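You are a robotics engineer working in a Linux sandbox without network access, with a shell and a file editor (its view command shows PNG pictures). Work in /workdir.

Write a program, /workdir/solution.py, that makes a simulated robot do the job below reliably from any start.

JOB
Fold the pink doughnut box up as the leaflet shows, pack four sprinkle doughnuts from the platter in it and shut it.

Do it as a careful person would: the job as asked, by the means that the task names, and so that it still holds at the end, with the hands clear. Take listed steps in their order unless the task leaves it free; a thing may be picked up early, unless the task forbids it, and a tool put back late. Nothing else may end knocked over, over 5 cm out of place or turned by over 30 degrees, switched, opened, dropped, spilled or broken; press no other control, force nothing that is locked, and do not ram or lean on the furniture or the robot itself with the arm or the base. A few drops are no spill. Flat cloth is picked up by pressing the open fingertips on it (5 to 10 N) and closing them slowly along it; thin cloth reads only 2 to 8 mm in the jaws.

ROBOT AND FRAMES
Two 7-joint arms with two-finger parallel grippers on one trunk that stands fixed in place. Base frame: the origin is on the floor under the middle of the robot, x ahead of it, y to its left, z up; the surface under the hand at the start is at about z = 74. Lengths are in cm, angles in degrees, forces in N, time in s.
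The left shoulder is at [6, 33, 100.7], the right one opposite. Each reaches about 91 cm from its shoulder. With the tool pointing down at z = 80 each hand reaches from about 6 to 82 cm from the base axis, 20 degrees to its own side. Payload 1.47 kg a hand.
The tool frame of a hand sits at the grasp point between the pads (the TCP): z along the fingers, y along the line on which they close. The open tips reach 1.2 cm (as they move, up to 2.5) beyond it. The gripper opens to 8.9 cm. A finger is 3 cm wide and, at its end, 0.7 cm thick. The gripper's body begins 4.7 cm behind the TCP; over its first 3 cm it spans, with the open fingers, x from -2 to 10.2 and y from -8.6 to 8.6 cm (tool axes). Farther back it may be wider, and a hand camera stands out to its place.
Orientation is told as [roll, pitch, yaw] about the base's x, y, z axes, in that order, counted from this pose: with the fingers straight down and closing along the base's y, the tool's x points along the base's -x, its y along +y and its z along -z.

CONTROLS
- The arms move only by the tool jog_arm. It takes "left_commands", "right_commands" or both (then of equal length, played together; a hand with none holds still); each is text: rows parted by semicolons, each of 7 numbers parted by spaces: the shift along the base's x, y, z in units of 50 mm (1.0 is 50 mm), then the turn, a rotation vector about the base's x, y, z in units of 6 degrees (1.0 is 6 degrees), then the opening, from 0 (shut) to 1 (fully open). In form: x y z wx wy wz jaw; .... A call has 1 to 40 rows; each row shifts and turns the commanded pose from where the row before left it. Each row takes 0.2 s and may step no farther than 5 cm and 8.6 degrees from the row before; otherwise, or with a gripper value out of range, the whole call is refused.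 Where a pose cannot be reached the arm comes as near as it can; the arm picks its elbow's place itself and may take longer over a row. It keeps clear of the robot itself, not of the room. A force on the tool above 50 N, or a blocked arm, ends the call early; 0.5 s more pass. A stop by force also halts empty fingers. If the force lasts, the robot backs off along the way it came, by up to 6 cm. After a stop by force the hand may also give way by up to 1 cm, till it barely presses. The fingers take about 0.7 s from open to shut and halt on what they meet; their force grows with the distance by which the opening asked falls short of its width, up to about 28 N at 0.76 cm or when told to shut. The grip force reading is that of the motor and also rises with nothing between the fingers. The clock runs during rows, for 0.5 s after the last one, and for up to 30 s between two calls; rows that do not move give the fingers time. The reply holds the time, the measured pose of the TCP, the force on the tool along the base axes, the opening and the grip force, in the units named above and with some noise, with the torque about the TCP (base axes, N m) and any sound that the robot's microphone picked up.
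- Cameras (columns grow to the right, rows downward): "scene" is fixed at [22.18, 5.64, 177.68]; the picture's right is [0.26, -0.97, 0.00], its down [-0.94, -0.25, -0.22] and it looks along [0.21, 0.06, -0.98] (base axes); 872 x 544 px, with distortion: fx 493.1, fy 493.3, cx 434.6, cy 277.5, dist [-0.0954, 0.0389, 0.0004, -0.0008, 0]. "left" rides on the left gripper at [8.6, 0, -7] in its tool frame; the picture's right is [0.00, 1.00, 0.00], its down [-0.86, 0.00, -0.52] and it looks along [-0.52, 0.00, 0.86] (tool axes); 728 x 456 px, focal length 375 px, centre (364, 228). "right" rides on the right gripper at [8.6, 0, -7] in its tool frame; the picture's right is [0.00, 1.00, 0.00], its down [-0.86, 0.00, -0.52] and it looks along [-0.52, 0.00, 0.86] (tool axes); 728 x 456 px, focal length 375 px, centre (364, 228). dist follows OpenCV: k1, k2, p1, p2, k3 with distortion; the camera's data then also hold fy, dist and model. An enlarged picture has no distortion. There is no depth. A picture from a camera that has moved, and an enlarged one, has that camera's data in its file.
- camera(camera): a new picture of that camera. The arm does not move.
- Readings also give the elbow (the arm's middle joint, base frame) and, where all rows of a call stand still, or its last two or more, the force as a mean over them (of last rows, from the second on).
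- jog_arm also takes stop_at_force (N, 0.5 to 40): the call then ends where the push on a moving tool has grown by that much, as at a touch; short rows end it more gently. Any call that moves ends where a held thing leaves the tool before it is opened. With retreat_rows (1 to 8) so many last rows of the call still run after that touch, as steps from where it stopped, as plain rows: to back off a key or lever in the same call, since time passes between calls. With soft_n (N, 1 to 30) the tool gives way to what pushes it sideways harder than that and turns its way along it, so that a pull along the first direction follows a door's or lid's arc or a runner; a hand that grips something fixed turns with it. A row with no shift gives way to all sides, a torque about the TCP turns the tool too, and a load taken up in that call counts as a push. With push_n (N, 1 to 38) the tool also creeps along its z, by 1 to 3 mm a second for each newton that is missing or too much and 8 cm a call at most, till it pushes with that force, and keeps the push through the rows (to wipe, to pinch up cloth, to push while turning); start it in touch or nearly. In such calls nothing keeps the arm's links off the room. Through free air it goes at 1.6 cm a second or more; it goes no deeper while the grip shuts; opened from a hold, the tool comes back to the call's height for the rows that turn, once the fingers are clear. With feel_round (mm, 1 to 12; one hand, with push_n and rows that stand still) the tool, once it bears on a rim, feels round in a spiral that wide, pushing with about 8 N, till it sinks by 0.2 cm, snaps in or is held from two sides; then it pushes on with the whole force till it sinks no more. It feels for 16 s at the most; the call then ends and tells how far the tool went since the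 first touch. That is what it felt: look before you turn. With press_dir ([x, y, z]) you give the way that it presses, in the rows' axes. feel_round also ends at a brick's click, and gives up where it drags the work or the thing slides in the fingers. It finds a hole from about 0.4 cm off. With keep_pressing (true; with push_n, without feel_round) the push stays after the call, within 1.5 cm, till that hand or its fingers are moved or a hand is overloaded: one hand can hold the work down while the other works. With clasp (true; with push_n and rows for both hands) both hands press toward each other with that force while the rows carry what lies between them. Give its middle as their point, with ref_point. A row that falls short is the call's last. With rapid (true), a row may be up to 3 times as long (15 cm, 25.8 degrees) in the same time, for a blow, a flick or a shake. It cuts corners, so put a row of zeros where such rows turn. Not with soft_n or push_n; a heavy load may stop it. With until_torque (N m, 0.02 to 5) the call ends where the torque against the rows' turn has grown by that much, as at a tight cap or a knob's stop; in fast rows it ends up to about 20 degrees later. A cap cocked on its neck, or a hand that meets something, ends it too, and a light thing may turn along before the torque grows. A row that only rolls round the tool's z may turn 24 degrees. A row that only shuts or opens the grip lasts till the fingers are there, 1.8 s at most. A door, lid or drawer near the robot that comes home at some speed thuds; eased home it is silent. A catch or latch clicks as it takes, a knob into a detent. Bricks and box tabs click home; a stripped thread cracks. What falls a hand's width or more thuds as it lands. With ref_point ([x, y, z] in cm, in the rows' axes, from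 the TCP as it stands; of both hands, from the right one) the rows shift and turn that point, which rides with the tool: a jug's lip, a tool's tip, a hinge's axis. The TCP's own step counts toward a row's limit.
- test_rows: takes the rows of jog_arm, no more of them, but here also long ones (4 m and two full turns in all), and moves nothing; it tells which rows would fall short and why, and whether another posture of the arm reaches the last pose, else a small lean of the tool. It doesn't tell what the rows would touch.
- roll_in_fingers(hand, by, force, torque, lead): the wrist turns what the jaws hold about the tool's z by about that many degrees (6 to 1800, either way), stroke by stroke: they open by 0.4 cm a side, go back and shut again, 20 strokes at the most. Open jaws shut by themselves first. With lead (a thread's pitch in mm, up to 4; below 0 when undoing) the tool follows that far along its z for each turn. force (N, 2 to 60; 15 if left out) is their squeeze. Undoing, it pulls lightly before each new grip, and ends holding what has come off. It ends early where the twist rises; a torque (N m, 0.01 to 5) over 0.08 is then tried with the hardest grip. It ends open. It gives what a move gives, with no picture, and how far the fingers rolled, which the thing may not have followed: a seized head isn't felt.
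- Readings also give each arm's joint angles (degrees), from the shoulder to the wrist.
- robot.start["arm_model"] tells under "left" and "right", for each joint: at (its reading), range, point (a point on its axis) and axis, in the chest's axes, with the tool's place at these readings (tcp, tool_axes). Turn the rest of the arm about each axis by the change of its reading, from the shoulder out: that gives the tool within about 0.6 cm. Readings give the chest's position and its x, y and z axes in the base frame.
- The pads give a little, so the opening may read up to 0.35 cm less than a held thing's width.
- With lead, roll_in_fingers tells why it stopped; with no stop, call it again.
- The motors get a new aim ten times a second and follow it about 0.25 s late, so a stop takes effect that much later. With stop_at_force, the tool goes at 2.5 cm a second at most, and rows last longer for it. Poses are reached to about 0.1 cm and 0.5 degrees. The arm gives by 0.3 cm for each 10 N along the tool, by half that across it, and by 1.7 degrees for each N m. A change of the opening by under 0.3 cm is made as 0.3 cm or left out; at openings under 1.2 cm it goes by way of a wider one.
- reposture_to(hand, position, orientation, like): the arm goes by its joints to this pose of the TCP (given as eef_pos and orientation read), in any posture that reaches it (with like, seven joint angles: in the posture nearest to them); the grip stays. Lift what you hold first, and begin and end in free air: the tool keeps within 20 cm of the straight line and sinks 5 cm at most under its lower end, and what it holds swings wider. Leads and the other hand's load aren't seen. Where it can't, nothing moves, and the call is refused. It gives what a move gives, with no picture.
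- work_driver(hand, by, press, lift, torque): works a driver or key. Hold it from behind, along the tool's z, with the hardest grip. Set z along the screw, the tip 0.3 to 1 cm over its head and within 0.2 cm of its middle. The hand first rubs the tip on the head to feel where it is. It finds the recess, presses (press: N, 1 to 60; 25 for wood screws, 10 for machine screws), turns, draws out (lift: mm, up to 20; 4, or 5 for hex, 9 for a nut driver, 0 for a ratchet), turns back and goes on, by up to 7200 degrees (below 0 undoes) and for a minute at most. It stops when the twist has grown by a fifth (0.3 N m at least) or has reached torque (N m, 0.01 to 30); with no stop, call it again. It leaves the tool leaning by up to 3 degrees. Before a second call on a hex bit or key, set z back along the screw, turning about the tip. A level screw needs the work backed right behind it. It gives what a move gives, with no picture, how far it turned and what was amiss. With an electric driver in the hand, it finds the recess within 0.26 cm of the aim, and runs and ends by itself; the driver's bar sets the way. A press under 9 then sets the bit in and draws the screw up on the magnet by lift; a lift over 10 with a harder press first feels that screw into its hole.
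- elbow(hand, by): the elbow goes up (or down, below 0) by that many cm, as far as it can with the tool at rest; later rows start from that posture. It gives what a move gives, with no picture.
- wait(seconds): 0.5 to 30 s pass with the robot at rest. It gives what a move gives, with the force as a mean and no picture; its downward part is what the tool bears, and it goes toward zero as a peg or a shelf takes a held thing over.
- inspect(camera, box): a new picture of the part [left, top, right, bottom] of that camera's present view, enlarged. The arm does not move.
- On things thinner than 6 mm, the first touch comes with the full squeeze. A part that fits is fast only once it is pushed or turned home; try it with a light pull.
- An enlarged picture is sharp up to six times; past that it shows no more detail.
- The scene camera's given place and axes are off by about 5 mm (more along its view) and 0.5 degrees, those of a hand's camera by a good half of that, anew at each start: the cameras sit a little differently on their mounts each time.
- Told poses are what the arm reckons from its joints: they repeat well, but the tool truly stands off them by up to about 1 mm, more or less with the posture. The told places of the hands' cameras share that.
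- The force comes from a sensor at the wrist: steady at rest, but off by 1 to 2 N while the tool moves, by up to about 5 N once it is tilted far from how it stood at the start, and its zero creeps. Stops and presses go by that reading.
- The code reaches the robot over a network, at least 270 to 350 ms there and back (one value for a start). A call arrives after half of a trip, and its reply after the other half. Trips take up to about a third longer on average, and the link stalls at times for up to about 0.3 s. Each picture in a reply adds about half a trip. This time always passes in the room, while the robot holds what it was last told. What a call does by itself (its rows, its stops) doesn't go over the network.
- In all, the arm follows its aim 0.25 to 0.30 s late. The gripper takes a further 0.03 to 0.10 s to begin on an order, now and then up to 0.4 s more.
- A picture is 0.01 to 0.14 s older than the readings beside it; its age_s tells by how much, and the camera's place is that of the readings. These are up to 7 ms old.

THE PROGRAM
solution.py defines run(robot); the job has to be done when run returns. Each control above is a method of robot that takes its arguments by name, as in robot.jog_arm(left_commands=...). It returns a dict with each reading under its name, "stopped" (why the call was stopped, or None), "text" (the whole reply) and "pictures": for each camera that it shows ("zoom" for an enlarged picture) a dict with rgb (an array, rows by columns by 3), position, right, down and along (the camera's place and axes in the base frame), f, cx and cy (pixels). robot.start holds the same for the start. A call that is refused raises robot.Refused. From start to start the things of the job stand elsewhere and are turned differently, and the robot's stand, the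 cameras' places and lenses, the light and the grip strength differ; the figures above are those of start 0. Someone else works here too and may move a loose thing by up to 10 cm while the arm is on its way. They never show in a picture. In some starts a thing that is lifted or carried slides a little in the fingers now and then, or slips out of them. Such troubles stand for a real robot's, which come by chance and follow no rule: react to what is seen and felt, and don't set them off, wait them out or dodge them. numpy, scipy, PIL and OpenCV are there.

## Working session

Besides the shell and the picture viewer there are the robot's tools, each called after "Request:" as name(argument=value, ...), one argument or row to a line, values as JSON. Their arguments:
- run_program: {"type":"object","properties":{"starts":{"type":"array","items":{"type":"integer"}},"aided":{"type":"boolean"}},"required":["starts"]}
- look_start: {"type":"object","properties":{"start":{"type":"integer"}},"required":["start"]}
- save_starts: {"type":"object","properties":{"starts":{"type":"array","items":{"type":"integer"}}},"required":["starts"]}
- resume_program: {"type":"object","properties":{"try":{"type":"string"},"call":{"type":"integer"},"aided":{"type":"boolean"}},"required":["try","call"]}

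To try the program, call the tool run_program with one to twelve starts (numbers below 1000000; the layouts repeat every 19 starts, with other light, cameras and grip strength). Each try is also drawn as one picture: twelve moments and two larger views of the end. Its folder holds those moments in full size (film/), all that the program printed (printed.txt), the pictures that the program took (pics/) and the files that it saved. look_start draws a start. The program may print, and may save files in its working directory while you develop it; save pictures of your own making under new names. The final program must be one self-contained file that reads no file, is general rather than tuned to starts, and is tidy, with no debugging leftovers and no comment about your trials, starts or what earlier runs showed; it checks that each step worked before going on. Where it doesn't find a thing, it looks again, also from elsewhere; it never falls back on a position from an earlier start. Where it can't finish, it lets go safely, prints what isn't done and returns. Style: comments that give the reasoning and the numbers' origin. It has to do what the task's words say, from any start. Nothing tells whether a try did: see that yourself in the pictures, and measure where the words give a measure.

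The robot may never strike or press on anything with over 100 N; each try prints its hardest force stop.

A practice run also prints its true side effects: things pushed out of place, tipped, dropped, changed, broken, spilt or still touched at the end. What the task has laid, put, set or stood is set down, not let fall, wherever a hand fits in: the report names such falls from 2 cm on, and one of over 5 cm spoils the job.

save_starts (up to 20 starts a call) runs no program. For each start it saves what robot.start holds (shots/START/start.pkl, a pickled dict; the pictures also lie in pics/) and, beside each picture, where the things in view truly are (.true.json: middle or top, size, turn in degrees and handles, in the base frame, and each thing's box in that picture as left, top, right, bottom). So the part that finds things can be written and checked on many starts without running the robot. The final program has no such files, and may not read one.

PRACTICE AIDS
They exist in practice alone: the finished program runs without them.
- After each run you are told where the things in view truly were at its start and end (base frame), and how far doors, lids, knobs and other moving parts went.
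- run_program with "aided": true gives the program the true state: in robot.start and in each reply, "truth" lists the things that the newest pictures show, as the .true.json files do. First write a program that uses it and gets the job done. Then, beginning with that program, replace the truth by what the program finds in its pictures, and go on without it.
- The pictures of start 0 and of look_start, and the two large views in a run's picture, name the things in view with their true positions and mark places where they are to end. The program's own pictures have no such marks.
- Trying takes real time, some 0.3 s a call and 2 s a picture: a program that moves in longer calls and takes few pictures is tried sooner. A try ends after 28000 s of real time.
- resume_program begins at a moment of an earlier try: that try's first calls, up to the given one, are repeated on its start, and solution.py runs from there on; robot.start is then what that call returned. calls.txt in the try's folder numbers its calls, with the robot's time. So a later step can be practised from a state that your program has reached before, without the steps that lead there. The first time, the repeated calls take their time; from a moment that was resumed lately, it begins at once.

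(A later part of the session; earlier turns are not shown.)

Request:
run_program(
  starts=[6,22,28,38,40,42,46,48,49,50,51,53],
  aided=true,
)

```text
start 6: the program ran to its end; ended at 1021 s after 408 calls; force stops 0; side effects: none; picture: runs/070_start6/film.png
truly, at the start (base frame, cm): pink doughnut box middle [49.6, 26.7, 74.1], turned 4.0 degrees; sprinkle doughnut middle [52.7, -5.4, 75.7], turned 84.0 degrees; pink doughnut box inside top [49.6, 26.9, 74.3], turned 4.0 degrees; sprinkle doughnut middle [50.6, -16.2, 75.7], turned 14.0 degrees; sprinkle doughnut middle [46.2, -9.6, 75.7], turned -56.0 degrees; sprinkle doughnut middle [57.0, -11.9, 75.7], turned 154.0 degrees; platter middle [51.6, -10.8, 74.9], turned -56.0 degrees; pink doughnut box left side middle [39.4, 26.1, 74.1], turned to -0.0 degrees (shut 90.0, open 0.0); pink doughnut box left back ear middle [38.7, 36.8, 74.1], turned to 0.0 degrees (shut 90.0, open 0.0); pink doughnut box left front ear middle [40.1, 15.4, 74.1], turned to -0.0 degrees (shut 90.0, open 0.0); pink doughnut box back wall middle [48.9, 37.5, 74.1], turned to -0.0 degrees (shut 90.0, open 0.0); pink doughnut box front wall middle [50.3, 16.0, 74.1], turned to -0.0 degrees (shut 90.0, open 0.0); pink doughnut box wall top middle [50.4, 13.2, 74.1], turned to -0.0 degrees (shut 90.0, open 0.0); pink doughnut box right side middle [59.8, 27.4, 74.1], turned to -0.0 degrees (shut 90.0, open 0.0); pink doughnut box inner wall middle [50.6, 10.3, 74.1], turned to 0.0 degrees (shut 90.0, open 0.0); pink doughnut box right back ear middle [59.1, 38.0, 74.1], turned to 0.0 degrees (shut 90.0, open 0.0)
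truly, at the end (base frame, cm): pink doughnut box inside top [45.3, 16.7, 74.3], turned -1.0 degrees; platter middle [51.6, -10.8, 74.9], turned -56.0 degrees
truly, parts that move: pink doughnut box left side turns from 90 (shut) to 0 (open) degrees: -0 at the start, -0 to 161.2 on the way, 89.9 at the end; pink doughnut box left back ear turns from 90 (shut) to 0 (open) degrees: 0 at the start, -78.8 to 90 on the way, 90 at the end; pink doughnut box left front ear turns from 90 (shut) to 0 (open) degrees: -0 at the start, -78.8 to 90.2 on the way, 89.6 at the end; pink doughnut box back wall turns from 90 (shut) to 0 (open) degrees: -0 at the start, -0.1 to 90.5 on the way, 90.5 at the end; pink doughnut box front wall turns from 90 (shut) to 0 (open) degrees: -0 at the start, -0.9 to 90.5 on the way, 89.4 at the end; pink doughnut box wall top turns from 90 (shut) to 0 (open) degrees: -0 at the start, -0 to 98 on the way, 89.6 at the end; pink doughnut box right side turns from 90 (shut) to 0 (open) degrees: -0 at the start, -0 to 161.5 on the way, 89.9 at the end; pink doughnut box inner wall turns from 90 (shut) to 0 (open) degrees: 0 at the start, 0 to 109.5 on the way, 89.6 at the end
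The box is folded, packed and shut.
calls 408 real 2165 {'NS': 90, 'FS': 90, 'NFE': 90, 'FFE': 90, 'NBE': 90, 'FBE': 90, 'NW': 92, 'FWi': 92, 'TU': 86, 'FW': 89, 'WT': 90, 'IW': 90, 'BW': 90, 'LID': 94}

start 22: the program ran to its end; ended at 1112 s after 499 calls; force stops 0; side effects: takeaway doughnut on the floor; picture: runs/070_start22/film.png
truly, at the start (base frame, cm): pink doughnut box middle [44.5, 15.9, 74.1], turned 9.0 degrees; sprinkle doughnut middle [40.2, -16.9, 75.7], turned -81.0 degrees; pink doughnut box inside top [44.5, 16.1, 74.3], turned 9.0 degrees; sprinkle doughnut middle [50.7, -20.0, 75.7], turned -11.0 degrees; sprinkle doughnut middle [43.9, -23.6, 75.7], turned 59.0 degrees; sprinkle doughnut middle [47.1, -13.1, 75.7], turned -151.0 degrees; platter middle [45.5, -18.4, 74.9], turned -151.0 degrees; pink doughnut box front wall middle [46.2, 5.3, 74.1], turned to -0.0 degrees (shut 90.0, open 0.0); pink doughnut box wall top middle [46.7, 2.5, 74.1], turned to -0.0 degrees (shut 90.0, open 0.0); pink doughnut box left side middle [34.5, 14.3, 74.1], turned to -0.0 degrees (shut 90.0, open 0.0); pink doughnut box inner wall middle [47.1, -0.3, 74.1], turned to 0.0 degrees (shut 90.0, open 0.0); pink doughnut box left front ear middle [36.1, 3.7, 74.1], turned to -0.0 degrees (shut 90.0, open 0.0); pink doughnut box right side middle [54.6, 17.5, 74.1], turned to -0.0 degrees (shut 90.0, open 0.0); pink doughnut box right front ear middle [56.3, 6.9, 74.1], turned to -0.0 degrees (shut 90.0, open 0.0); pink doughnut box back wall middle [42.9, 26.5, 74.1], turned to -0.0 degrees (shut 90.0, open 0.0); pink doughnut box left back ear middle [32.8, 24.9, 74.1], turned to 0.0 degrees (shut 90.0, open 0.0)
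truly, at the end (base frame, cm): pink doughnut box middle [44.5, 15.0, 74.1], turned 1.0 degrees; sprinkle doughnut middle [47.9, 18.5, 75.5]; pink doughnut box inside top [44.5, 15.1, 74.3], turned 1.0 degrees; sprinkle doughnut middle [41.2, 18.3, 75.5]; sprinkle doughnut middle [47.9, 12.2, 75.5]; pink doughnut box lid flap middle [44.2, 39.3, 88.0], turned to 66.2 degrees (shut 90.0, open 0.0); platter middle [45.5, -18.4, 74.9], turned -151.0 degrees; pink doughnut box right lid wing middle [51.4, 32.8, 83.3], turned to 91.9 degrees (shut 90.0, open 0.0); pink doughnut box lid middle [44.3, 33.6, 81.5], turned to 1.4 degrees (shut 90.0, open 0.0); pink doughnut box left lid wing middle [37.2, 32.6, 83.3], turned to 92.3 degrees (shut 90.0, open 0.0)
truly, parts that move: pink doughnut box front wall turns from 90 (shut) to 0 (open) degrees: -0 at the start, -0.1 to 90.5 on the way, 89.4 at the end; pink doughnut box wall top turns from 90 (shut) to 0 (open) degrees: -0 at the start, -0 to 97.9 on the way, 90.7 at the end; pink doughnut box left side turns from 90 (shut) to 0 (open) degrees: -0 at the start, -0 to 161.2 on the way, 90 at the end; pink doughnut box inner wall turns from 90 (shut) to 0 (open) degrees: 0 at the start, 0 to 109.2 on the way, 88.5 at the end; pink doughnut box left front ear turns from 90 (shut) to 0 (open) degrees: -0 at the start, -78.7 to 90.3 on the way, 89.6 at the end; pink doughnut box right side turns from 90 (shut) to 0 (open) degrees: -0 at the start, -0 to 161.7 on the way, 90 at the end; pink doughnut box right front ear turns from 90 (shut) to 0 (open) degrees: -0 at the start, -78.9 to 90.2 on the way, 89.6 at the end; pink doughnut box back wall turns from 90 (shut) to 0 (open) degrees: -0 at the start, -0.1 to 34.4 on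 the way, 34.2 at the end
packing: the doughnut does not lie flat between the fingers; looking again
packing: no doughnut is to be seen; looking again
packing: no doughnut is to be seen; looking again
packing: no doughnut is to be seen; looking again
packing: no doughnut is to be seen; looking again
packing: no doughnut is to be seen; looking again
packing: no doughnut is to be seen; looking again
packing: no doughnut is to be seen; looking again
packing: no doughnut is to be seen; looking again
packing: no doughnut is to be seen; looking again
packing: no doughnut is to be seen; looking again
Stopped, as not all four doughnuts are in the box.  Not done: packing the doughnuts, shutting the lid
calls 499 real 2296 {'NS': 90, 'FS': 90, 'NFE': 90, 'FFE': 90, 'NBE': 87, 'FBE': 87, 'NW': 92, 'FWi': 92, 'TU': 66, 'FW': 89, 'WT': 91, 'IW': 88, 'BW': 34, 'LID': 1}

start 28: the program ran to its end; ended at 995 s after 395 calls; force stops 0; side effects: none; picture: runs/070_start28/film.png
truly, at the start (base frame, cm): pink doughnut box middle [50.6, 27.2, 74.1], turned -22.0 degrees; sprinkle doughnut middle [53.6, -11.8, 75.7], turned -99.0 degrees; pink doughnut box inside top [50.6, 27.4, 74.3], turned -22.0 degrees; sprinkle doughnut middle [48.6, -17.7, 75.7], turned -169.0 degrees; sprinkle doughnut middle [59.6, -16.6, 75.7], turned 121.0 degrees; sprinkle doughnut middle [54.6, -22.7, 75.7], turned 51.0 degrees; pink doughnut box right side middle [60.0, 23.4, 74.1], turned to -0.0 degrees (shut 90.0, open 0.0); pink doughnut box right front ear middle [56.0, 13.4, 74.1], turned to -0.0 degrees (shut 90.0, open 0.0); pink doughnut box front wall middle [46.6, 17.2, 74.1], turned to -0.0 degrees (shut 90.0, open 0.0); pink doughnut box wall top middle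 [45.5, 14.6, 74.1], turned to -0.0 degrees (shut 90.0, open 0.0); pink doughnut box inner wall middle [44.4, 11.9, 74.1], turned to 0.0 degrees (shut 90.0, open 0.0); leaflet middle [78.9, 22.1, 87.3], turned -104.0 degrees; pink doughnut box right back ear middle [64.0, 33.3, 74.1], turned to 0.0 degrees (shut 90.0, open 0.0); pink doughnut box back wall middle [54.6, 37.2, 74.1], turned to -0.0 degrees (shut 90.0, open 0.0); pink doughnut box left side middle [41.1, 31.0, 74.1], turned to -0.0 degrees (shut 90.0, open 0.0); pink doughnut box left front ear middle [37.1, 21.0, 74.1], turned to -0.0 degrees (shut 90.0, open 0.0)
truly, at the end (base frame, cm): pink doughnut box middle [45.8, 15.3, 74.2], turned -2.0 degrees; platter middle [54.0, -17.2, 74.9], turned 51.0 degrees
truly, parts that move: pink doughnut box right side turns from 90 (shut) to 0 (open) degrees: -0 at the start, -0 to 161.5 on the way, 89.9 at the end; pink doughnut box right front ear turns from 90 (shut) to 0 (open) degrees: -0 at the start, -78.9 to 90 on the way, 89.6 at the end; pink doughnut box front wall turns from 90 (shut) to 0 (open) degrees: -0 at the start, -0.6 to 90.5 on the way, 89.4 at the end; pink doughnut box wall top turns from 90 (shut) to 0 (open) degrees: -0 at the start, -0 to 98.2 on the way, 90.1 at the end; pink doughnut box inner wall turns from 90 (shut) to 0 (open) degrees: 0 at the start, 0 to 109.2 on the way, 89.1 at the end; pink doughnut box right back ear turns from 90 (shut) to 0 (open) degrees: 0 at the start, -78.9 to 90.1 on the way, 90.1 at the end; pink doughnut box back wall turns from 90 (shut) to 0 (open) degrees: -0 at the start, -0.4 to 90.5 on the way, 90.5 at the end; pink doughnut box left side turns from 90 (shut) to 0 (open) degrees: -0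 at the start, -0 to 161.3 on the way, 89.9 at the end
The box is folded, packed and shut.
calls 395 real 2087 {'NS': 90, 'FS': 90, 'NFE': 90, 'FFE': 90, 'NBE': 90, 'FBE': 90, 'NW': 92, 'FWi': 92, 'TU': 88, 'FW': 89, 'WT': 90, 'IW': 89, 'BW': 90, 'LID': 92}

start 38: the program ran to its end; ended at 1035 s after 409 calls; force stops 0; side effects: none; picture: runs/070_start38/film.png
truly, at the start (base frame, cm): pink doughnut box middle [50.6, 16.0, 74.1], turned 2.0 degrees; sprinkle doughnut middle [38.3, -13.2, 75.7], turned -12.0 degrees; pink doughnut box inside top [50.6, 16.2, 74.3], turned 2.0 degrees; sprinkle doughnut middle [49.2, -12.8, 75.7], turned 138.0 degrees; sprinkle doughnut middle [43.4, -7.5, 75.7], turned -152.0 degrees; sprinkle doughnut middle [43.9, -18.5, 75.7], turned -82.0 degrees; pink doughnut box left side middle [40.4, 15.6, 74.1], turned to -0.0 degrees (shut 90.0, open 0.0); pink doughnut box left front ear middle [40.9, 4.8, 74.1], turned to -0.0 degrees (shut 90.0, open 0.0); pink doughnut box front wall middle [51.1, 5.3, 74.1], turned to -0.0 degrees (shut 90.0, open 0.0); pink doughnut box left back ear middle [40.0, 26.3, 74.1], turned to 0.0 degrees (shut 90.0, open 0.0); pink doughnut box wall top middle [51.2, 2.4, 74.1], turned to -0.0 degrees (shut 90.0, open 0.0); pink doughnut box back wall middle [50.2, 26.7, 74.1], turned to -0.0 degrees (shut 90.0, open 0.0); platter middle [43.7, -13.0, 74.9], turned 138.0 degrees; pink doughnut box inner wall middle [51.3, -0.5, 74.1], turned to 0.0 degrees (shut 90.0, open 0.0); pink doughnut box right side middle [60.8, 16.4, 74.1], turned to -0.0 degrees (shut 90.0, open 0.0); pink doughnut box right front ear middle [61.3, 5.7, 74.1], turned to -0.0 degrees (shut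 90.0, open 0.0)
truly, at the end (base frame, cm): platter middle [43.7, -13.0, 74.9], turned 138.0 degrees
truly, parts that move: pink doughnut box left side turns from 90 (shut) to 0 (open) degrees: -0 at the start, -0 to 161.1 on the way, 89.9 at the end; pink doughnut box left front ear turns from 90 (shut) to 0 (open) degrees: -0 at the start, -78.4 to 90.1 on the way, 89.6 at the end; pink doughnut box front wall turns from 90 (shut) to 0 (open) degrees: -0 at the start, -0.1 to 90.5 on the way, 89.4 at the end; pink doughnut box left back ear turns from 90 (shut) to 0 (open) degrees: 0 at the start, -78.3 to 90.1 on the way, 90.1 at the end; pink doughnut box wall top turns from 90 (shut) to 0 (open) degrees: -0 at the start, -0 to 97.9 on the way, 89 at the end; pink doughnut box back wall turns from 90 (shut) to 0 (open) degrees: -0 at the start, -0.6 to 90.5 on the way, 90.5 at the end; pink doughnut box inner wall turns from 90 (shut) to 0 (open) degrees: 0 at the start, 0 to 109.3 on the way, 90.2 at the end; pink doughnut box right side turns from 90 (shut) to 0 (open) degrees: -0 at the start, -0 to 161.6 on the way, 89.9 at the end
The box is folded, packed and shut.
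calls 409 real 2181 {'NS': 90, 'FS': 90, 'NFE': 90, 'FFE': 90, 'NBE': 90, 'FBE': 90, 'NW': 92, 'FWi': 92, 'TU': 87, 'FW': 89, 'WT': 89, 'IW': 90, 'BW': 90, 'LID': 93}

start 40: the program ran to its end; ended at 934 s after 379 calls; force stops 0; side effects: none; picture: runs/070_start40/film.png
truly, at the start (base frame, cm): pink doughnut box middle [36.8, 15.8, 74.1], turned -30.0 degrees; sprinkle doughnut middle [46.7, -21.6, 75.7], turned -104.0 degrees; pink doughnut box inside top [36.9, 16.0, 74.3], turned -30.0 degrees; sprinkle doughnut middle [52.3, -26.9, 75.7], turned 116.0 degrees; sprinkle doughnut middle [41.3, -27.1, 75.7], turned -174.0 degrees; sprinkle doughnut middle [46.7, -32.6, 75.7], turned 46.0 degrees; pink doughnut box right side middle [45.7, 10.7, 74.1], turned to -0.0 degrees (shut 90.0, open 0.0); pink doughnut box right front ear middle [40.2, 1.4, 74.2], turned to -0.0 degrees (shut 90.0, open 0.0); pink doughnut box front wall middle [31.4, 6.6, 74.2], turned to -0.0 degrees (shut 90.0, open 0.0); pink doughnut box right back ear middle [51.0, 19.9, 74.1], turned to 0.0 degrees (shut 90.0, open 0.0); pink doughnut box wall top middle [30.0, 4.1, 74.2], turned to -0.0 degrees (shut 90.0, open 0.0); leaflet middle [69.1, 17.0, 87.3], turned -91.0 degrees; pink doughnut box inner wall middle [28.5, 1.6, 74.2], turned to -0.0 degrees (shut 90.0, open 0.0); pink doughnut box back wall middle [42.3, 25.1, 74.1], turned to 0.0 degrees (shut 90.0, open 0.0); pink doughnut box left side middle [28.0, 21.0, 74.1], turned to -0.0 degrees (shut 90.0, open 0.0); platter middle [46.7, -27.0, 74.9], turned 46.0 degrees
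truly, at the end (base frame, cm): platter middle [46.7, -27.0, 74.9], turned 46.0 degrees
truly, parts that move: pink doughnut box right side turns from 90 (shut) to 0 (open) degrees: -0 at the start, -0 to 161.3 on the way, 90 at the end; pink doughnut box right front ear turns from 90 (shut) to 0 (open) degrees: -0 at the start, -78.9 to 90.1 on the way, 89.6 at the end; pink doughnut box front wall turns from 90 (shut) to 0 (open) degrees: -0 at the start, -0 to 90.5 on the way, 89.4 at the end; pink doughnut box right back ear turns from 90 (shut) to 0 (open) degrees: 0 at the start, -78.9 to 90.2 on the way, 90.2 at the end; pink doughnut box wall top turns from 90 (shut) to 0 (open) degrees: -0 at the start, -0 to 98.2 on the way, 90 at the end; pink doughnut box inner wall turns from 90 (shut) to 0 (open) degrees: -0 at the start, -0 to 108.9 on the way, 89.2 at the end; pink doughnut box back wall turns from 90 (shut) to 0 (open) degrees: 0 at the start, -0.1 to 90.6 on the way, 90.5 at the end; pink doughnut box left side turns from 90 (shut) to 0 (open) degrees: -0 at the start, -0 to 161.1 on the way, 89.9 at the end
The box is folded, packed and shut.
calls 379 real 1983 {'NS': 90, 'FS': 90, 'NFE': 90, 'FFE': 90, 'NBE': 90, 'FBE': 90, 'NW': 92, 'FWi': 92, 'TU': 88, 'FW': 89, 'WT': 90, 'IW': 89, 'BW': 90, 'LID': 92}

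start 42: the program ran to its end; ended at 1107 s after 438 calls; force stops 0; side effects: none; picture: runs/070_start42/film.png
truly, at the start (base frame, cm): pink doughnut box middle [66.8, 22.6, 74.1], turned -8.0 degrees; sprinkle doughnut middle [64.6, -19.9, 75.7], turned 90.0 degrees; pink doughnut box inside top [66.8, 22.7, 74.3], turned -8.0 degrees; sprinkle doughnut middle [63.6, -30.9, 75.7], turned 20.0 degrees; sprinkle doughnut middle [69.5, -25.9, 75.7], turned 160.0 degrees; sprinkle doughnut middle [58.6, -24.8, 75.7], turned -50.0 degrees; pink doughnut box left front ear middle [55.2, 13.3, 74.1], turned to -0.0 degrees (shut 90.0, open 0.0); pink doughnut box left side middle [56.6, 24.0, 74.1], turned to -0.0 degrees (shut 90.0, open 0.0); pink doughnut box wall top middle [64.9, 9.1, 74.1], turned to -0.0 degrees (shut 90.0, open 0.0); pink doughnut box front wall middle [65.3, 11.9, 74.1], turned to -0.0 degrees (shut 90.0, open 0.0); pink doughnut box inner wall middle [64.5, 6.2, 74.1], turned to 0.0 degrees (shut 90.0, open 0.0); pink doughnut box left back ear middle [58.1, 34.5, 74.1], turned to 0.0 degrees (shut 90.0, open 0.0); platter middle [64.1, -25.3, 74.9], turned -50.0 degrees; pink doughnut box right front ear middle [75.4, 10.5, 74.1], turned to -0.0 degrees (shut 90.0, open 0.0); pink doughnut box back wall middle [68.2, 33.2, 74.1], turned to -0.0 degrees (shut 90.0, open 0.0); pink doughnut box right side middle [76.9, 21.1, 74.1], turned to -0.0 degrees (shut 90.0, open 0.0)
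truly, at the end (base frame, cm): platter middle [64.1, -25.3, 74.9], turned -50.0 degrees
truly, parts that move: pink doughnut box left front ear turns from 90 (shut) to 0 (open) degrees: -0 at the start, -78.6 to 90.7 on the way, 89.6 at the end; pink doughnut box left side turns from 90 (shut) to 0 (open) degrees: -0 at the start, -0 to 161.1 on the way, 89.6 at the end; pink doughnut box wall top turns from 90 (shut) to 0 (open) degrees: -0 at the start, -0 to 98.1 on the way, 88.8 at the end; pink doughnut box front wall turns from 90 (shut) to 0 (open) degrees: -0 at the start, -0.2 to 90.5 on the way, 89.4 at the end; pink doughnut box inner wall turns from 90 (shut) to 0 (open) degrees: 0 at the start, 0 to 109.2 on the way, 90.4 at the end; pink doughnut box left back ear turns from 90 (shut) to 0 (open) degrees: 0 at the start, -78.6 to 90.1 on the way, 90.1 at the end; pink doughnut box right front ear turns from 90 (shut) to 0 (open) degrees: -0 at the start, -78.9 to 90.6 on the way, 89.6 at the end; pink doughnut box back wall turns from 90 (shut) to 0 (open) degrees: -0 at the start, -0.3 to 90.5 on the way, 90.5 at the end
The box is folded, packed and shut.
calls 438 real 2266 {'NS': 90, 'FS': 90, 'NFE': 90, 'FFE': 90, 'NBE': 90, 'FBE': 90, 'NW': 92, 'FWi': 92, 'TU': 87, 'FW': 89, 'WT': 89, 'IW': 90, 'BW': 90, 'LID': 93}

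start 46: the program ran to its end; ended at 1030 s after 411 calls; force stops 0; side effects: none; picture: runs/070_start46/film.png
truly, at the start (base frame, cm): pink doughnut box middle [43.2, 29.8, 74.1], turned -21.0 degrees; sprinkle doughnut middle [39.3, 1.6, 75.7], turned -58.0 degrees; pink doughnut box inside top [43.3, 29.9, 74.3], turned -21.0 degrees; sprinkle doughnut middle [39.5, -6.1, 75.7], turned -128.0 degrees; sprinkle doughnut middle [47.2, -6.0, 75.7], turned 92.0 degrees; sprinkle doughnut middle [47.0, 1.9, 75.7], turned 162.0 degrees; platter middle [43.2, -2.2, 74.9], turned 92.0 degrees; pink doughnut box front wall middle [39.3, 19.8, 74.1], turned to -0.0 degrees (shut 90.0, open 0.0); pink doughnut box right side middle [52.7, 26.1, 74.1], turned to -0.0 degrees (shut 90.0, open 0.0); pink doughnut box wall top middle [38.3, 17.1, 74.1], turned to -0.0 degrees (shut 90.0, open 0.0); pink doughnut box left side middle [33.7, 33.5, 74.1], turned to -0.0 degrees (shut 90.0, open 0.0); pink doughnut box right front ear middle [48.8, 16.1, 74.1], turned to -0.0 degrees (shut 90.0, open 0.0); pink doughnut box inner wall middle [37.3, 14.4, 74.1], turned to 0.0 degrees (shut 90.0, open 0.0); pink doughnut box left front ear middle [29.8, 23.4, 74.1], turned to -0.0 degrees (shut 90.0, open 0.0); pink doughnut box back wall middle [47.1, 39.8, 74.1], turned to -0.0 degrees (shut 90.0, open 0.0); pink doughnut box right back ear middle [56.6, 36.0, 74.1], turned to 0.0 degrees (shut 90.0, open 0.0)
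truly, at the end (base frame, cm): platter middle [43.2, -2.2, 74.9], turned 92.0 degrees
truly, parts that move: pink doughnut box front wall turns from 90 (shut) to 0 (open) degrees: -0 at the start, -0 to 90.5 on the way, 89.4 at the end; pink doughnut box right side turns from 90 (shut) to 0 (open) degrees: -0 at the start, -0 to 161.5 on the way, 89.9 at the end; pink doughnut box wall top turns from 90 (shut) to 0 (open) degrees: -0 at the start, -0 to 97.5 on the way, 90.4 at the end; pink doughnut box left side turns from 90 (shut) to 0 (open) degrees: -0 at the start, -0 to 161.1 on the way, 89.9 at the end; pink doughnut box right front ear turns from 90 (shut) to 0 (open) degrees: -0 at the start, -78.9 to 90.1 on the way, 89.6 at the end; pink doughnut box inner wall turns from 90 (shut) to 0 (open) degrees: 0 at the start, 0 to 109 on the way, 88.8 at the end; pink doughnut box left front ear turns from 90 (shut) to 0 (open) degrees: -0 at the start, -78.6 to 90.1 on the way, 89.6 at the end; pink doughnut box back wall turns from 90 (shut) to 0 (open) degrees: -0 at the start, -0 to 90.5 on the way, 90.5 at the end
The box is folded, packed and shut.
calls 411 real 2165 {'NS': 90, 'FS': 90, 'NFE': 90, 'FFE': 90, 'NBE': 90, 'FBE': 90, 'NW': 92, 'FWi': 92, 'TU': 87, 'FW': 89, 'WT': 90, 'IW': 89, 'BW': 90, 'LID': 92}

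start 48: the program ran to its end; ended at 985 s after 380 calls; force stops 0; side effects: none; picture: runs/070_start48/film.png
truly, at the start (base frame, cm): pink doughnut box middle [58.6, 4.8, 74.1], turned 37.0 degrees; sprinkle doughnut middle [48.9, -36.5, 75.7], turned -71.0 degrees; pink doughnut box inside top [58.5, 4.9, 74.3], turned 37.0 degrees; sprinkle doughnut middle [52.9, -29.8, 75.7], turned 149.0 degrees; sprinkle doughnut middle [46.1, -25.8, 75.7], turned -141.0 degrees; sprinkle doughnut middle [42.3, -32.5, 75.7], turned -1.0 degrees; pink doughnut box left side middle [50.4, -1.4, 74.1], turned to -0.0 degrees (shut 90.0, open 0.0); platter middle [47.5, -31.2, 74.9], turned 149.0 degrees; pink doughnut box left back ear middle [44.0, 7.2, 74.1], turned to 0.0 degrees (shut 90.0, open 0.0); pink doughnut box left front ear middle [56.9, -9.9, 74.1], turned to -0.0 degrees (shut 90.0, open 0.0); pink doughnut box back wall middle [52.1, 13.4, 74.1], turned to -0.0 degrees (shut 90.0, open 0.0); pink doughnut box left lid wing middle [38.5, 16.2, 74.1], turned to 0.0 degrees (shut 90.0, open 0.0); pink doughnut box front wall middle [65.1, -3.8, 74.1], turned to -0.0 degrees (shut 90.0, open 0.0); pink doughnut box wall top middle [66.8, -6.1, 74.1], turned to -0.0 degrees (shut 90.0, open 0.0); pink doughnut box lid middle [46.0, 21.5, 74.1], turned to 0.0 degrees (shut 90.0, open 0.0); pink doughnut box inner wall middle [68.5, -8.4, 74.1], turned to 0.0 degrees (shut 90.0, open 0.0)
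truly, at the end (base frame, cm): platter middle [47.5, -31.2, 74.9], turned 149.0 degrees
truly, parts that move: pink doughnut box left side turns from 90 (shut) to 0 (open) degrees: -0 at the start, -0 to 161 on the way, 89.9 at the end; pink doughnut box left back ear turns from 90 (shut) to 0 (open) degrees: 0 at the start, -78.1 to 90.1 on the way, 90.1 at the end; pink doughnut box left front ear turns from 90 (shut) to 0 (open) degrees: -0 at the start, -78.2 to 90.4 on the way, 89.6 at the end; pink doughnut box back wall turns from 90 (shut) to 0 (open) degrees: -0 at the start, -0.6 to 90.5 on the way, 90.5 at the end; pink doughnut box left lid wing turns from 90 (shut) to 0 (open) degrees: 0 at the start, 0 to 172 on the way, 92.3 at the end; pink doughnut box front wall turns from 90 (shut) to 0 (open) degrees: -0 at the start, -0.1 to 90.5 on the way, 89.4 at the end; pink doughnut box wall top turns from 90 (shut) to 0 (open) degrees: -0 at the start, -0 to 97.7 on the way, 89.3 at the end; pink doughnut box lid turns from 90 (shut) to 0 (open) degrees: 0 at the start, 0 to 92.8 on the way, 92.8 at the end
The box is folded, packed and shut.
calls 380 real 2119 {'NS': 90, 'FS': 90, 'NFE': 90, 'FFE': 90, 'NBE': 90, 'FBE': 90, 'NW': 92, 'FWi': 92, 'TU': 87, 'FW': 89, 'WT': 89, 'IW': 90, 'BW': 90, 'LID': 93}

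start 49: the program ran to its end; ended at 994 s after 398 calls; force stops 0; side effects: none; picture: runs/070_start49/film.png
truly, at the start (base frame, cm): pink doughnut box middle [32.3, 15.5, 74.1], turned -15.0 degrees; sprinkle doughnut middle [42.3, -22.3, 75.7], turned 108.0 degrees; pink doughnut box inside top [32.4, 15.7, 74.3], turned -15.0 degrees; sprinkle doughnut middle [36.4, -13.0, 75.7], turned -102.0 degrees; sprinkle doughnut middle [34.8, -20.8, 75.7], turned -32.0 degrees; sprinkle doughnut middle [44.0, -14.7, 75.7], turned 38.0 degrees; pink doughnut box right front ear middle [39.4, 2.5, 74.1], turned to -0.0 degrees (shut 90.0, open 0.0); pink doughnut box right side middle [42.2, 12.9, 74.1], turned to -0.0 degrees (shut 90.0, open 0.0); pink doughnut box front wall middle [29.6, 5.2, 74.1], turned to -0.0 degrees (shut 90.0, open 0.0); pink doughnut box right back ear middle [44.9, 23.3, 74.1], turned to 0.0 degrees (shut 90.0, open 0.0); pink doughnut box wall top middle [28.8, 2.4, 74.1], turned to -0.0 degrees (shut 90.0, open 0.0); pink doughnut box inner wall middle [28.1, -0.4, 74.1], turned to 0.0 degrees (shut 90.0, open 0.0); platter middle [39.4, -17.7, 74.9], turned -102.0 degrees; leaflet middle [70.2, 23.1, 87.3], turned -85.0 degrees; pink doughnut box back wall middle [35.1, 25.9, 74.1], turned to -0.0 degrees (shut 90.0, open 0.0); pink doughnut box left front ear middle [19.7, 7.7, 74.1], turned to -0.0 degrees (shut 90.0, open 0.0)
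truly, at the end (base frame, cm): platter middle [39.4, -17.7, 74.9], turned -102.0 degrees
truly, parts that move: pink doughnut box right front ear turns from 90 (shut) to 0 (open) degrees: -0 at the start, -78.9 to 90.9 on the way, 89.6 at the end; pink doughnut box right side turns from 90 (shut) to 0 (open) degrees: -0 at the start, -0 to 161.6 on the way, 90 at the end; pink doughnut box front wall turns from 90 (shut) to 0 (open) degrees: -0 at the start, -0.1 to 90.5 on the way, 89.4 at the end; pink doughnut box right back ear turns from 90 (shut) to 0 (open) degrees: 0 at the start, -78.9 to 90.1 on the way, 90.1 at the end; pink doughnut box wall top turns from 90 (shut) to 0 (open) degrees: -0 at the start, -0 to 98.2 on the way, 90.5 at the end; pink doughnut box inner wall turns from 90 (shut) to 0 (open) degrees: 0 at the start, 0 to 109 on the way, 88.7 at the end; pink doughnut box back wall turns from 90 (shut) to 0 (open) degrees: -0 at the start, -0.4 to 90.5 on the way, 90.5 at the end; pink doughnut box left front ear turns from 90 (shut) to 0 (open) degrees: -0 at the start, -78.5 to 90.3 on the way, 89.6 at the end
The box is folded, packed and shut.
calls 398 real 2141 {'NS': 90, 'FS': 90, 'NFE': 90, 'FFE': 90, 'NBE': 90, 'FBE': 90, 'NW': 92, 'FWi': 92, 'TU': 86, 'FW': 89, 'WT': 90, 'IW': 89, 'BW': 90, 'LID': 93}

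start 50: the program ran to its end; ended at 1040 s after 405 calls; force stops 0; side effects: none; picture: runs/070_start50/film.png
truly, at the start (base frame, cm): pink doughnut box middle [56.4, 23.8, 74.1], turned 64.0 degrees; sprinkle doughnut middle [53.1, -14.9, 75.7], turned 176.0 degrees; pink doughnut box inside top [56.3, 23.9, 74.3], turned 64.0 degrees; sprinkle doughnut middle [45.2, -14.4, 75.7], turned -114.0 degrees; sprinkle doughnut middle [44.8, -22.1, 75.7], turned 26.0 degrees; sprinkle doughnut middle [52.5, -22.7, 75.7], turned -44.0 degrees; pink doughnut box front wall middle [66.1, 19.2, 74.1], turned to -0.0 degrees (shut 90.0, open 0.0); pink doughnut box wall top middle [68.7, 17.9, 74.1], turned to -0.0 degrees (shut 90.0, open 0.0); pink doughnut box left front ear middle [61.7, 10.0, 74.1], turned to -0.0 degrees (shut 90.0, open 0.0); pink doughnut box inner wall middle [71.3, 16.7, 74.1], turned to -0.0 degrees (shut 90.0, open 0.0); pink doughnut box left side middle [52.0, 14.6, 74.1], turned to -0.0 degrees (shut 90.0, open 0.0); pink doughnut box right front ear middle [70.5, 28.4, 74.1], turned to -0.0 degrees (shut 90.0, open 0.0); pink doughnut box right side middle [60.8, 33.0, 74.1], turned to -0.0 degrees (shut 90.0, open 0.0); pink doughnut box back wall middle [46.8, 28.4, 74.1], turned to -0.0 degrees (shut 90.0, open 0.0); leaflet middle [87.8, 22.7, 87.3], turned -82.0 degrees; platter middle [48.9, -18.5, 74.9], turned 176.0 degrees
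truly, at the end (base frame, cm): pink doughnut box middle [47.3, 13.6, 74.2], turned 0.0 degrees; pink doughnut box inside top [47.3, 13.8, 74.3], turned 0.0 degrees; platter middle [48.9, -18.5, 74.9], turned 176.0 degrees
truly, parts that move: pink doughnut box front wall turns from 90 (shut) to 0 (open) degrees: -0 at the start, -1.4 to 90.5 on the way, 89.4 at the end; pink doughnut box wall top turns from 90 (shut) to 0 (open) degrees: -0 at the start, -0 to 97.7 on the way, 90.1 at the end; pink doughnut box left front ear turns from 90 (shut) to 0 (open) degrees: -0 at the start, -78.1 to 90.2 on the way, 89.6 at the end; pink doughnut box inner wall turns from 90 (shut) to 0 (open) degrees: -0 at the start, -0 to 108.3 on the way, 89.1 at the end; pink doughnut box left side turns from 90 (shut) to 0 (open) degrees: -0 at the start, -0 to 161 on the way, 89.9 at the end; pink doughnut box right front ear turns from 90 (shut) to 0 (open) degrees: -0 at the start, -78.9 to 90.1 on the way, 89.6 at the end; pink doughnut box right side turns from 90 (shut) to 0 (open) degrees: -0 at the start, -0 to 161.6 on the way, 90 at the end; pink doughnut box back wall turns from 90 (shut) to 0 (open) degrees: -0 at the start, -0.1 to 90.5 on the way, 90.5 at the end
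The box is folded, packed and shut.
calls 405 real 2152 {'NS': 90, 'FS': 90, 'NFE': 90, 'FFE': 90, 'NBE': 90, 'FBE': 90, 'NW': 92, 'FWi': 92, 'TU': 86, 'FW': 89, 'WT': 90, 'IW': 89, 'BW': 90, 'LID': 94}

start 51: the program ran to its end; ended at 1126 s after 439 calls; force stops 0; side effects: none; picture: runs/070_start51/film.png
truly, at the start (base frame, cm): pink doughnut box middle [35.8, 18.6, 74.1], turned -32.0 degrees; sprinkle doughnut middle [48.9, -12.0, 75.7], turned -146.0 degrees; pink doughnut box inside top [35.9, 18.7, 74.3], turned -32.0 degrees; sprinkle doughnut middle [41.5, -20.1, 75.7], turned 4.0 degrees; sprinkle doughnut middle [41.1, -12.4, 75.7], turned 144.0 degrees; sprinkle doughnut middle [49.4, -19.7, 75.7], turned 74.0 degrees; pink doughnut box right side middle [44.5, 13.2, 74.1], turned to -0.0 degrees (shut 90.0, open 0.0); pink doughnut box right front ear middle [38.8, 4.1, 74.1], turned to -0.0 degrees (shut 90.0, open 0.0); pink doughnut box right back ear middle [50.1, 22.3, 74.1], turned to 0.0 degrees (shut 90.0, open 0.0); pink doughnut box front wall middle [30.1, 9.5, 74.1], turned to -0.0 degrees (shut 90.0, open 0.0); pink doughnut box wall top middle [28.6, 7.0, 74.1], turned to -0.0 degrees (shut 90.0, open 0.0); pink doughnut box inner wall middle [27.1, 4.6, 74.1], turned to 0.0 degrees (shut 90.0, open 0.0); pink doughnut box back wall middle [41.5, 27.7, 74.1], turned to -0.0 degrees (shut 90.0, open 0.0); leaflet middle [73.6, 11.1, 87.3], turned -76.0 degrees; pink doughnut box left side middle [27.1, 24.0, 74.1], turned to -0.0 degrees (shut 90.0, open 0.0); pink doughnut box right lid wing middle [54.8, 31.8, 74.1], turned to 0.0 degrees (shut 90.0, open 0.0)
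truly, at the end (base frame, cm): platter middle [45.2, -16.0, 74.9], turned 4.0 degrees
truly, parts that move: pink doughnut box right side turns from 90 (shut) to 0 (open) degrees: -0 at the start, -0 to 161.6 on the way, 90 at the end; pink doughnut box right front ear turns from 90 (shut) to 0 (open) degrees: -0 at the start, -78.9 to 90.1 on the way, 89.6 at the end; pink doughnut box right back ear turns from 90 (shut) to 0 (open) degrees: 0 at the start, -78.9 to 90.1 on the way, 90.1 at the end; pink doughnut box front wall turns from 90 (shut) to 0 (open) degrees: -0 at the start, -0.1 to 90.5 on the way, 89.4 at the end; pink doughnut box wall top turns from 90 (shut) to 0 (open) degrees: -0 at the start, -0 to 97.8 on the way, 89.1 at the end; pink doughnut box inner wall turns from 90 (shut) to 0 (open) degrees: 0 at the start, 0 to 109.2 on the way, 90.1 at the end; pink doughnut box back wall turns from 90 (shut) to 0 (open) degrees: -0 at the start, -0.1 to 90.5 on the way, 90.5 at the end; pink doughnut box left side turns from 90 (shut) to 0 (open) degrees: -0 at the start, -0 to 161 on the way, 89.9 at the end
sliding the box: the box is not where it was; looking again
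sliding the box: the box is not where it was; looking again
sliding the box: the box is not where it was; looking again
The box is folded, packed and shut.
calls 439 real 2368 {'NS': 90, 'FS': 90, 'NFE': 90, 'FFE': 90, 'NBE': 90, 'FBE': 90, 'NW': 92, 'FWi': 92, 'TU': 88, 'FW': 89, 'WT': 89, 'IW': 90, 'BW': 90, 'LID': 92}

start 53: the program ran to its end; ended at 216 s after 94 calls; force stops 0; side effects: none; picture: runs/070_start53/film.png
truly, at the start (base frame, cm): pink doughnut box middle [50.9, 18.0, 74.1], turned 40.0 degrees; sprinkle doughnut middle [55.9, -10.7, 75.7], turned 78.0 degrees; pink doughnut box inside top [50.8, 18.2, 74.3], turned 40.0 degrees; sprinkle doughnut middle [59.5, -17.6, 75.7], turned 148.0 degrees; sprinkle doughnut middle [49.0, -14.3, 75.7], turned -62.0 degrees; sprinkle doughnut middle [52.7, -21.3, 75.7], turned 8.0 degrees; pink doughnut box left side middle [43.0, 11.5, 74.1], turned to 0.0 degrees (shut 90.0, open 0.0); pink doughnut box left front ear middle [49.8, 3.3, 74.1], turned to -0.0 degrees (shut 90.0, open 0.0); pink doughnut box left back ear middle [36.2, 19.8, 74.1], turned to 0.0 degrees (shut 90.0, open 0.0); pink doughnut box front wall middle [57.7, 9.8, 74.1], turned to -0.0 degrees (shut 90.0, open 0.0); pink doughnut box back wall middle [44.0, 26.3, 74.1], turned to -0.0 degrees (shut 90.0, open 0.0); platter middle [54.3, -16.0, 74.9], turned -62.0 degrees; pink doughnut box wall top middle [59.5, 7.5, 74.1], turned to -0.0 degrees (shut 90.0, open 0.0); pink doughnut box inner wall middle [61.3, 5.3, 74.1], turned to -0.0 degrees (shut 90.0, open 0.0); pink doughnut box right side middle [58.7, 24.5, 74.1], turned to -0.0 degrees (shut 90.0, open 0.0); pink doughnut box right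 front ear middle [65.6, 16.2, 74.1], turned to -0.0 degrees (shut 90.0, open 0.0)
truly, at the end (base frame, cm): pink doughnut box middle [45.4, 16.1, 74.2], turned 35.0 degrees; sprinkle doughnut middle [55.9, -10.7, 75.7], turned 78.0 degrees; pink doughnut box inside top [45.3, 16.3, 74.3], turned 35.0 degrees; sprinkle doughnut middle [59.5, -17.6, 75.7], turned 148.0 degrees; sprinkle doughnut middle [49.0, -14.3, 75.7], turned -62.0 degrees; sprinkle doughnut middle [52.7, -21.3, 75.7], turned 8.0 degrees; platter middle [54.3, -16.0, 74.9], turned -62.0 degrees; pink doughnut box right lid wing middle [40.7, 38.8, 74.2], turned to 0.0 degrees (shut 90.0, open 0.0); pink doughnut box lid flap middle [27.7, 41.2, 74.1], turned to -0.0 degrees (shut 90.0, open 0.0); pink doughnut box right back ear middle [47.6, 30.7, 74.2], turned to 0.0 degrees (shut 90.0, open 0.0); pink doughnut box lid middle [33.3, 33.2, 74.1], turned to -0.0 degrees (shut 90.0, open 0.0)
truly, parts that move: pink doughnut box left side turns from 90 (shut) to 0 (open) degrees: 0 at the start, 0 to 0 on the way, 0 at the end; pink doughnut box left front ear turns from 90 (shut) to 0 (open) degrees: -0 at the start, -0 to -0 on the way, 0 at the end; pink doughnut box left back ear turns from 90 (shut) to 0 (open) degrees: 0 at the start, 0 to 0 on the way, -0 at the end; pink doughnut box front wall turns from 90 (shut) to 0 (open) degrees: -0 at the start, -0 to -0 on the way, -0 at the end; pink doughnut box back wall turns from 90 (shut) to 0 (open) degrees: -0 at the start, -0 to -0 on the way, -0 at the end; pink doughnut box wall top turns from 90 (shut) to 0 (open) degrees: -0 at the start, -0 to 0.1 on the way, 0.1 at the end; pink doughnut box inner wall turns from 90 (shut)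 to 0 (open) degrees: -0 at the start, -0 to -0 on the way, -0 at the end; pink doughnut box right side turns from 90 (shut) to 0 (open) degrees: -0 at the start, -0 to -0 on the way, 0 at the end
Stopped, as the box does not follow the fingers.  Not done: sliding it within reach, the sides, the ears, the front wall, the lid's flaps, the back wall, packing the doughnuts, shutting the lid
calls 94 real 426 {'NS': 0, 'FS': 0, 'NFE': 0, 'FFE': 0, 'NBE': 0, 'FBE': 0, 'NW': 0, 'FWi': 0, 'TU': 0, 'FW': 0, 'WT': 0, 'IW': 0, 'BW': 0, 'LID': 0}
```

```bash
cd /workdir && ./lg 070_start53 1 94 | cut -c1-170
```

```text
1 find_blank box(50.9, 18.0, 40.0, 0) 
2 take_posture  
3 take_posture  
4 travel  
7 travel  
10 travel r[ 0.1 -10.7 12.9] F[0 0 0]  
13 lower r[ 1 -9.5 1.5] F[0 0 0]  
14 hold r[ 1 -9.6 0.5] F[2 1 9]  
15 slide r[ 0.3 -9.4 0.5] F[ 4 0 10] box(45.5, 15.9, 35.0, 0) 
16 rise r[ 0.3 -9.2 13 ] F[-1 0 -1]  
17 travel l[-6.8 22 32.5] F[ 0 0 0]  
18 travel l[-8.3 38 32.5] F[ 0 0 0] r[ -4.9 -20.6 32.5] F[-1 0 -1]  
21 travel l[-6.9 14.1 32.5] F[ 0 0 0] r[ -3.2 -48.6 32.5] F[-1 0 -1]  
24 travel r[ 0.1 -10.6 13.1] F[0 0 0]  
27 lower r[ 1 -9.3 1.5] F[0 0 0]  
28 hold r[ 0.9 -9.4 0.5] F[1 1 8]  
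29 slide r[0 -9.5 0.5] F[-1 -3 10]  
30 rise r[-0.1 -9.2 13.1] F[0 0 0]  
31 travel l[-7.2 22 32.5] F[ 0 0 0]  
32 travel l[-8.3 37.9 32.4] F[ 0 0 0] r[ -5.6 -20.7 32.6] F[-1 0 -1]  
35 travel l[-7.2 13.9 32.5] F[ 0 0 0] r[ -4.3 -48.7 32.6] F[-1 0 -1]  
38 travel r[ 0.2 -10.5 13.1] F[-1 0 0]  
41 lower r[ 1 -9.4 1.5] F[0 0 0]  
42 hold r[ 0.9 -9.4 0.5] F[0 1 7]  
43 slide r[0 -9.5 0.5] F[-3 -4 10] box(45.4, 15.7, 35.0, 0) 
44 rise r[0 -9.2 13.2] F[-1 0 -1] box(45.5, 15.9, 35.0, 0) 
45 travel l[-7.2 22 32.5] F[0 0 0]  
46 travel l[-8.3 37.9 32.4] F[0 0 0] r[ -5.6 -20.7 32.6] F[-1 0 -1]  
49 travel l[-7.1 13.9 32.4] F[0 0 0] r[ -4.3 -48.6 32.6] F[-1 0 -1]  
52 travel r[ 0.3 -10.4 13.1] F[-1 0 0]  
55 lower r[ 1.1 -9.3 1.6] F[0 0 0]  
56 hold r[ 1 -9.2 0.5] F[1 1 7]  
57 slide r[0 -9.3 0.5] F[-1 -4 9]  
58 rise r[ 0 -8.8 13.2] F[0 0 0]  
59 travel l[-7.1 22 32.5] F[ 0 0 0]  
60 travel l[-8.2 37.9 32.4] F[ 0 0 0] r[ -5.6 -20.5 32.7] F[-1 0 -1]  
63 travel l[-7.1 13.9 32.5] F[0 0 0] r[ -4.3 -48.4 32.6] F[-1 0 -1]  
66 travel r[ 0.4 -10.3 13.2] F[0 0 0]  
69 lower r[ 1.2 -9.1 1.7] F[0 0 0]  
70 hold r[ 1.1 -9.1 0.6] F[0 1 6]  
71 slide r[0 -9.1 0.5] F[-2 -4 8]  
72 rise r[ 0.2 -8.5 13.3] F[0 0 0]  
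73 travel l[-7.1 22 32.5] F[ 0 0 0]  
74 travel l[-8.2 37.9 32.4] F[ 0 0 0] r[ -5.5 -20.4 32.7] F[-1 0 -1]  
77 travel l[-7.1 14 32.5] F[ 0 0 0] r[ -4.2 -48.3 32.6] F[-1 0 -1]  
80 travel r[ 0.4 -10.3 13.2] F[0 0 0]  
83 lower r[ 1.4 -9.1 1.7] F[0 0 0]  
84 hold r[ 1.2 -9.1 0.6] F[ 1 -1 6]  
85 slide r[ 0 -8.9 0.5] F[0 -4 8]  
86 rise r[ 0.1 -8.2 13.2] F[0 0 0] box(45.4, 16.1, 35.0, 0) 
87 travel l[-7 22 32.5] F[ 0 0 0]  
88 travel l[-8.2 37.9 32.5] F[ 0 0 0] r[ -5.5 -20.2 32.7] F[-1 0 -1]  
91 travel l[-7 14 32.4] F[ 0 0 0] r[ -4.3 -48.2 32.7] F[-1 0 -1]  
94 travel l[23.3 32.8 32.4] F[ 0 0 0] r[-26.4 -37.6 32.7] F[-1 1 -1]  
```

```bash
cd /workdir && grep -n "lie flat" runs/070_start22/log.txt | head -2; grep -E "^[0-9]+ (pick|let_go|carry|touch<pick|touch<carry|lower<pick)" runs/070_start22/log.txt | cut -c1-140 | tail -32; ./lg 070_start51 1 60 | grep -E "==|!!|hold|slide<" | cut -c1-150
```

```text
360:!! packing: the doughnut does not lie flat between the fingers; looking again
220 carry<fold_flap<fold_lid_flaps (lF[ 5 -0 24]) r[-4.5 22.1 1.2] F[-2 -3 8] w0.0 NW172 
239 carry<fold_flap<fold_lid_flaps l[-0.2 26.8 3.1] F[-1 1 2] w0.0 (rF[ 1 -3 28]) TU127 
282 pick<pack<run r[ 2.5 -28  7.1] F[ 0 -0 1] w5.8  
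284 pick<pack<run r[ 2.5 -28.3  7.1] F[ 0 -0 1] w5.8  
285 lower<pick<pack r[ 2.5 -28.4  3.5] F[ 0 -1 2] w5.8  
286 touch<pick<pack r[ 2.5 -28.4  1.2] F[ 1 -0 1] w5.8  
287 pick<pack<run r[ 2.5 -28.4  1.1] F[ 0 -0 1] w3.6 g2.2  
289 carry<pack<run r[3.3 3.3 7.1] F[ 0 -1 1] w3.6 g2.1  
292 touch<carry<pack r[3.4 3.3 0.5] F[ 0 -1 2] w3.6 g1.7  
293 let_go<carry<pack r[3.3 3.3 3.5] F[ 0 -1 1] w5.8  
301 pick<pack<run r[ -4.6 -31.5  7 ] F[ 0 -1 1] w5.8  
303 pick<pack<run r[ -4.5 -32  7 ] F[ 0 -1 2] w5.8  
304 lower<pick<pack r[ -4.6 -32  3.4] F[ 0 -1 1] w5.8  
305 touch<pick<pack r[ -4.6 -32  1.1] F[ 0 -0 2] w5.8  stopped in row 12 (right hand): the force on the tool changed by as much as was asked
306 pick<pack<run r[ -4.7 -31.9  1.4] F[ 1 -1 2] w3.7 g1.2  
308 carry<pack<run r[-3  3.3 7.1] F[ 0 -0 1] w3.7 g1.7  
311 touch<carry<pack r[-3  3.4 0.6] F[ 0 -1 4] w3.7 g1.7  
312 let_go<carry<pack r[-3.1 3.3 3.6] F[ 0 -1 1] w5.8  
320 pick<pack<run r[ 5.9 -34.9  7.1] F[ 0 -1 1] w5.8  
322 pick<pack<run r[ 5.8 -35.2  7.1] F[-0 -0 1] w5.8  
323 lower<pick<pack r[ 5.8 -35.2  3.5] F[ 0 -1 2] w5.8  
324 touch<pick<pack r[ 5.8 -35.2  1.1] F[ 0 -1 1] w5.8  
325 pick<pack<run r[ 5.8 -35.3  1.1] F[ 0 -1 1] w4.2 g2.0  
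327 let_go<pick<pack r[ 5.7 -35.3  4.1] F[ 0 -1 1] w6.1  
334 pick<pack<run r[ -1 -38.3  7.1] F[-0 -0 1] w5.8  
336 pick<pack<run r[ -1.1 -38.7  7.1] F[ 0 -0 1] w5.8  
337 lower<pick<pack r[ -1.1 -38.7  3.4] F[ 0 -1 1] w5.8  
338 touch<pick<pack r[ -1.1 -38.7  1.1] F[ 0 -1 1] w5.8  
339 pick<pack<run r[ -1.1 -38.7  1.1] F[ 0 -0 1] w3.7 g2.0  
341 carry<pack<run r[ 3.4 -3  7 ] F[ 0 -1 1] w3.7 g1.3  
344 touch<carry<pack r[ 3.4 -2.9 0.5] F[-0 -1 2] w3.7 g2.3  
345 let_go<carry<pack r[ 3.4 -2.9 3.4] F[ 0 -1 1] w5.8  
41 hold l[ 0.9 29.3 0.5] F[0 1 9]  
42 hold (lF[0 1 9]) r[-0.7 -9.5 0.5] F[1 2 9]  
```

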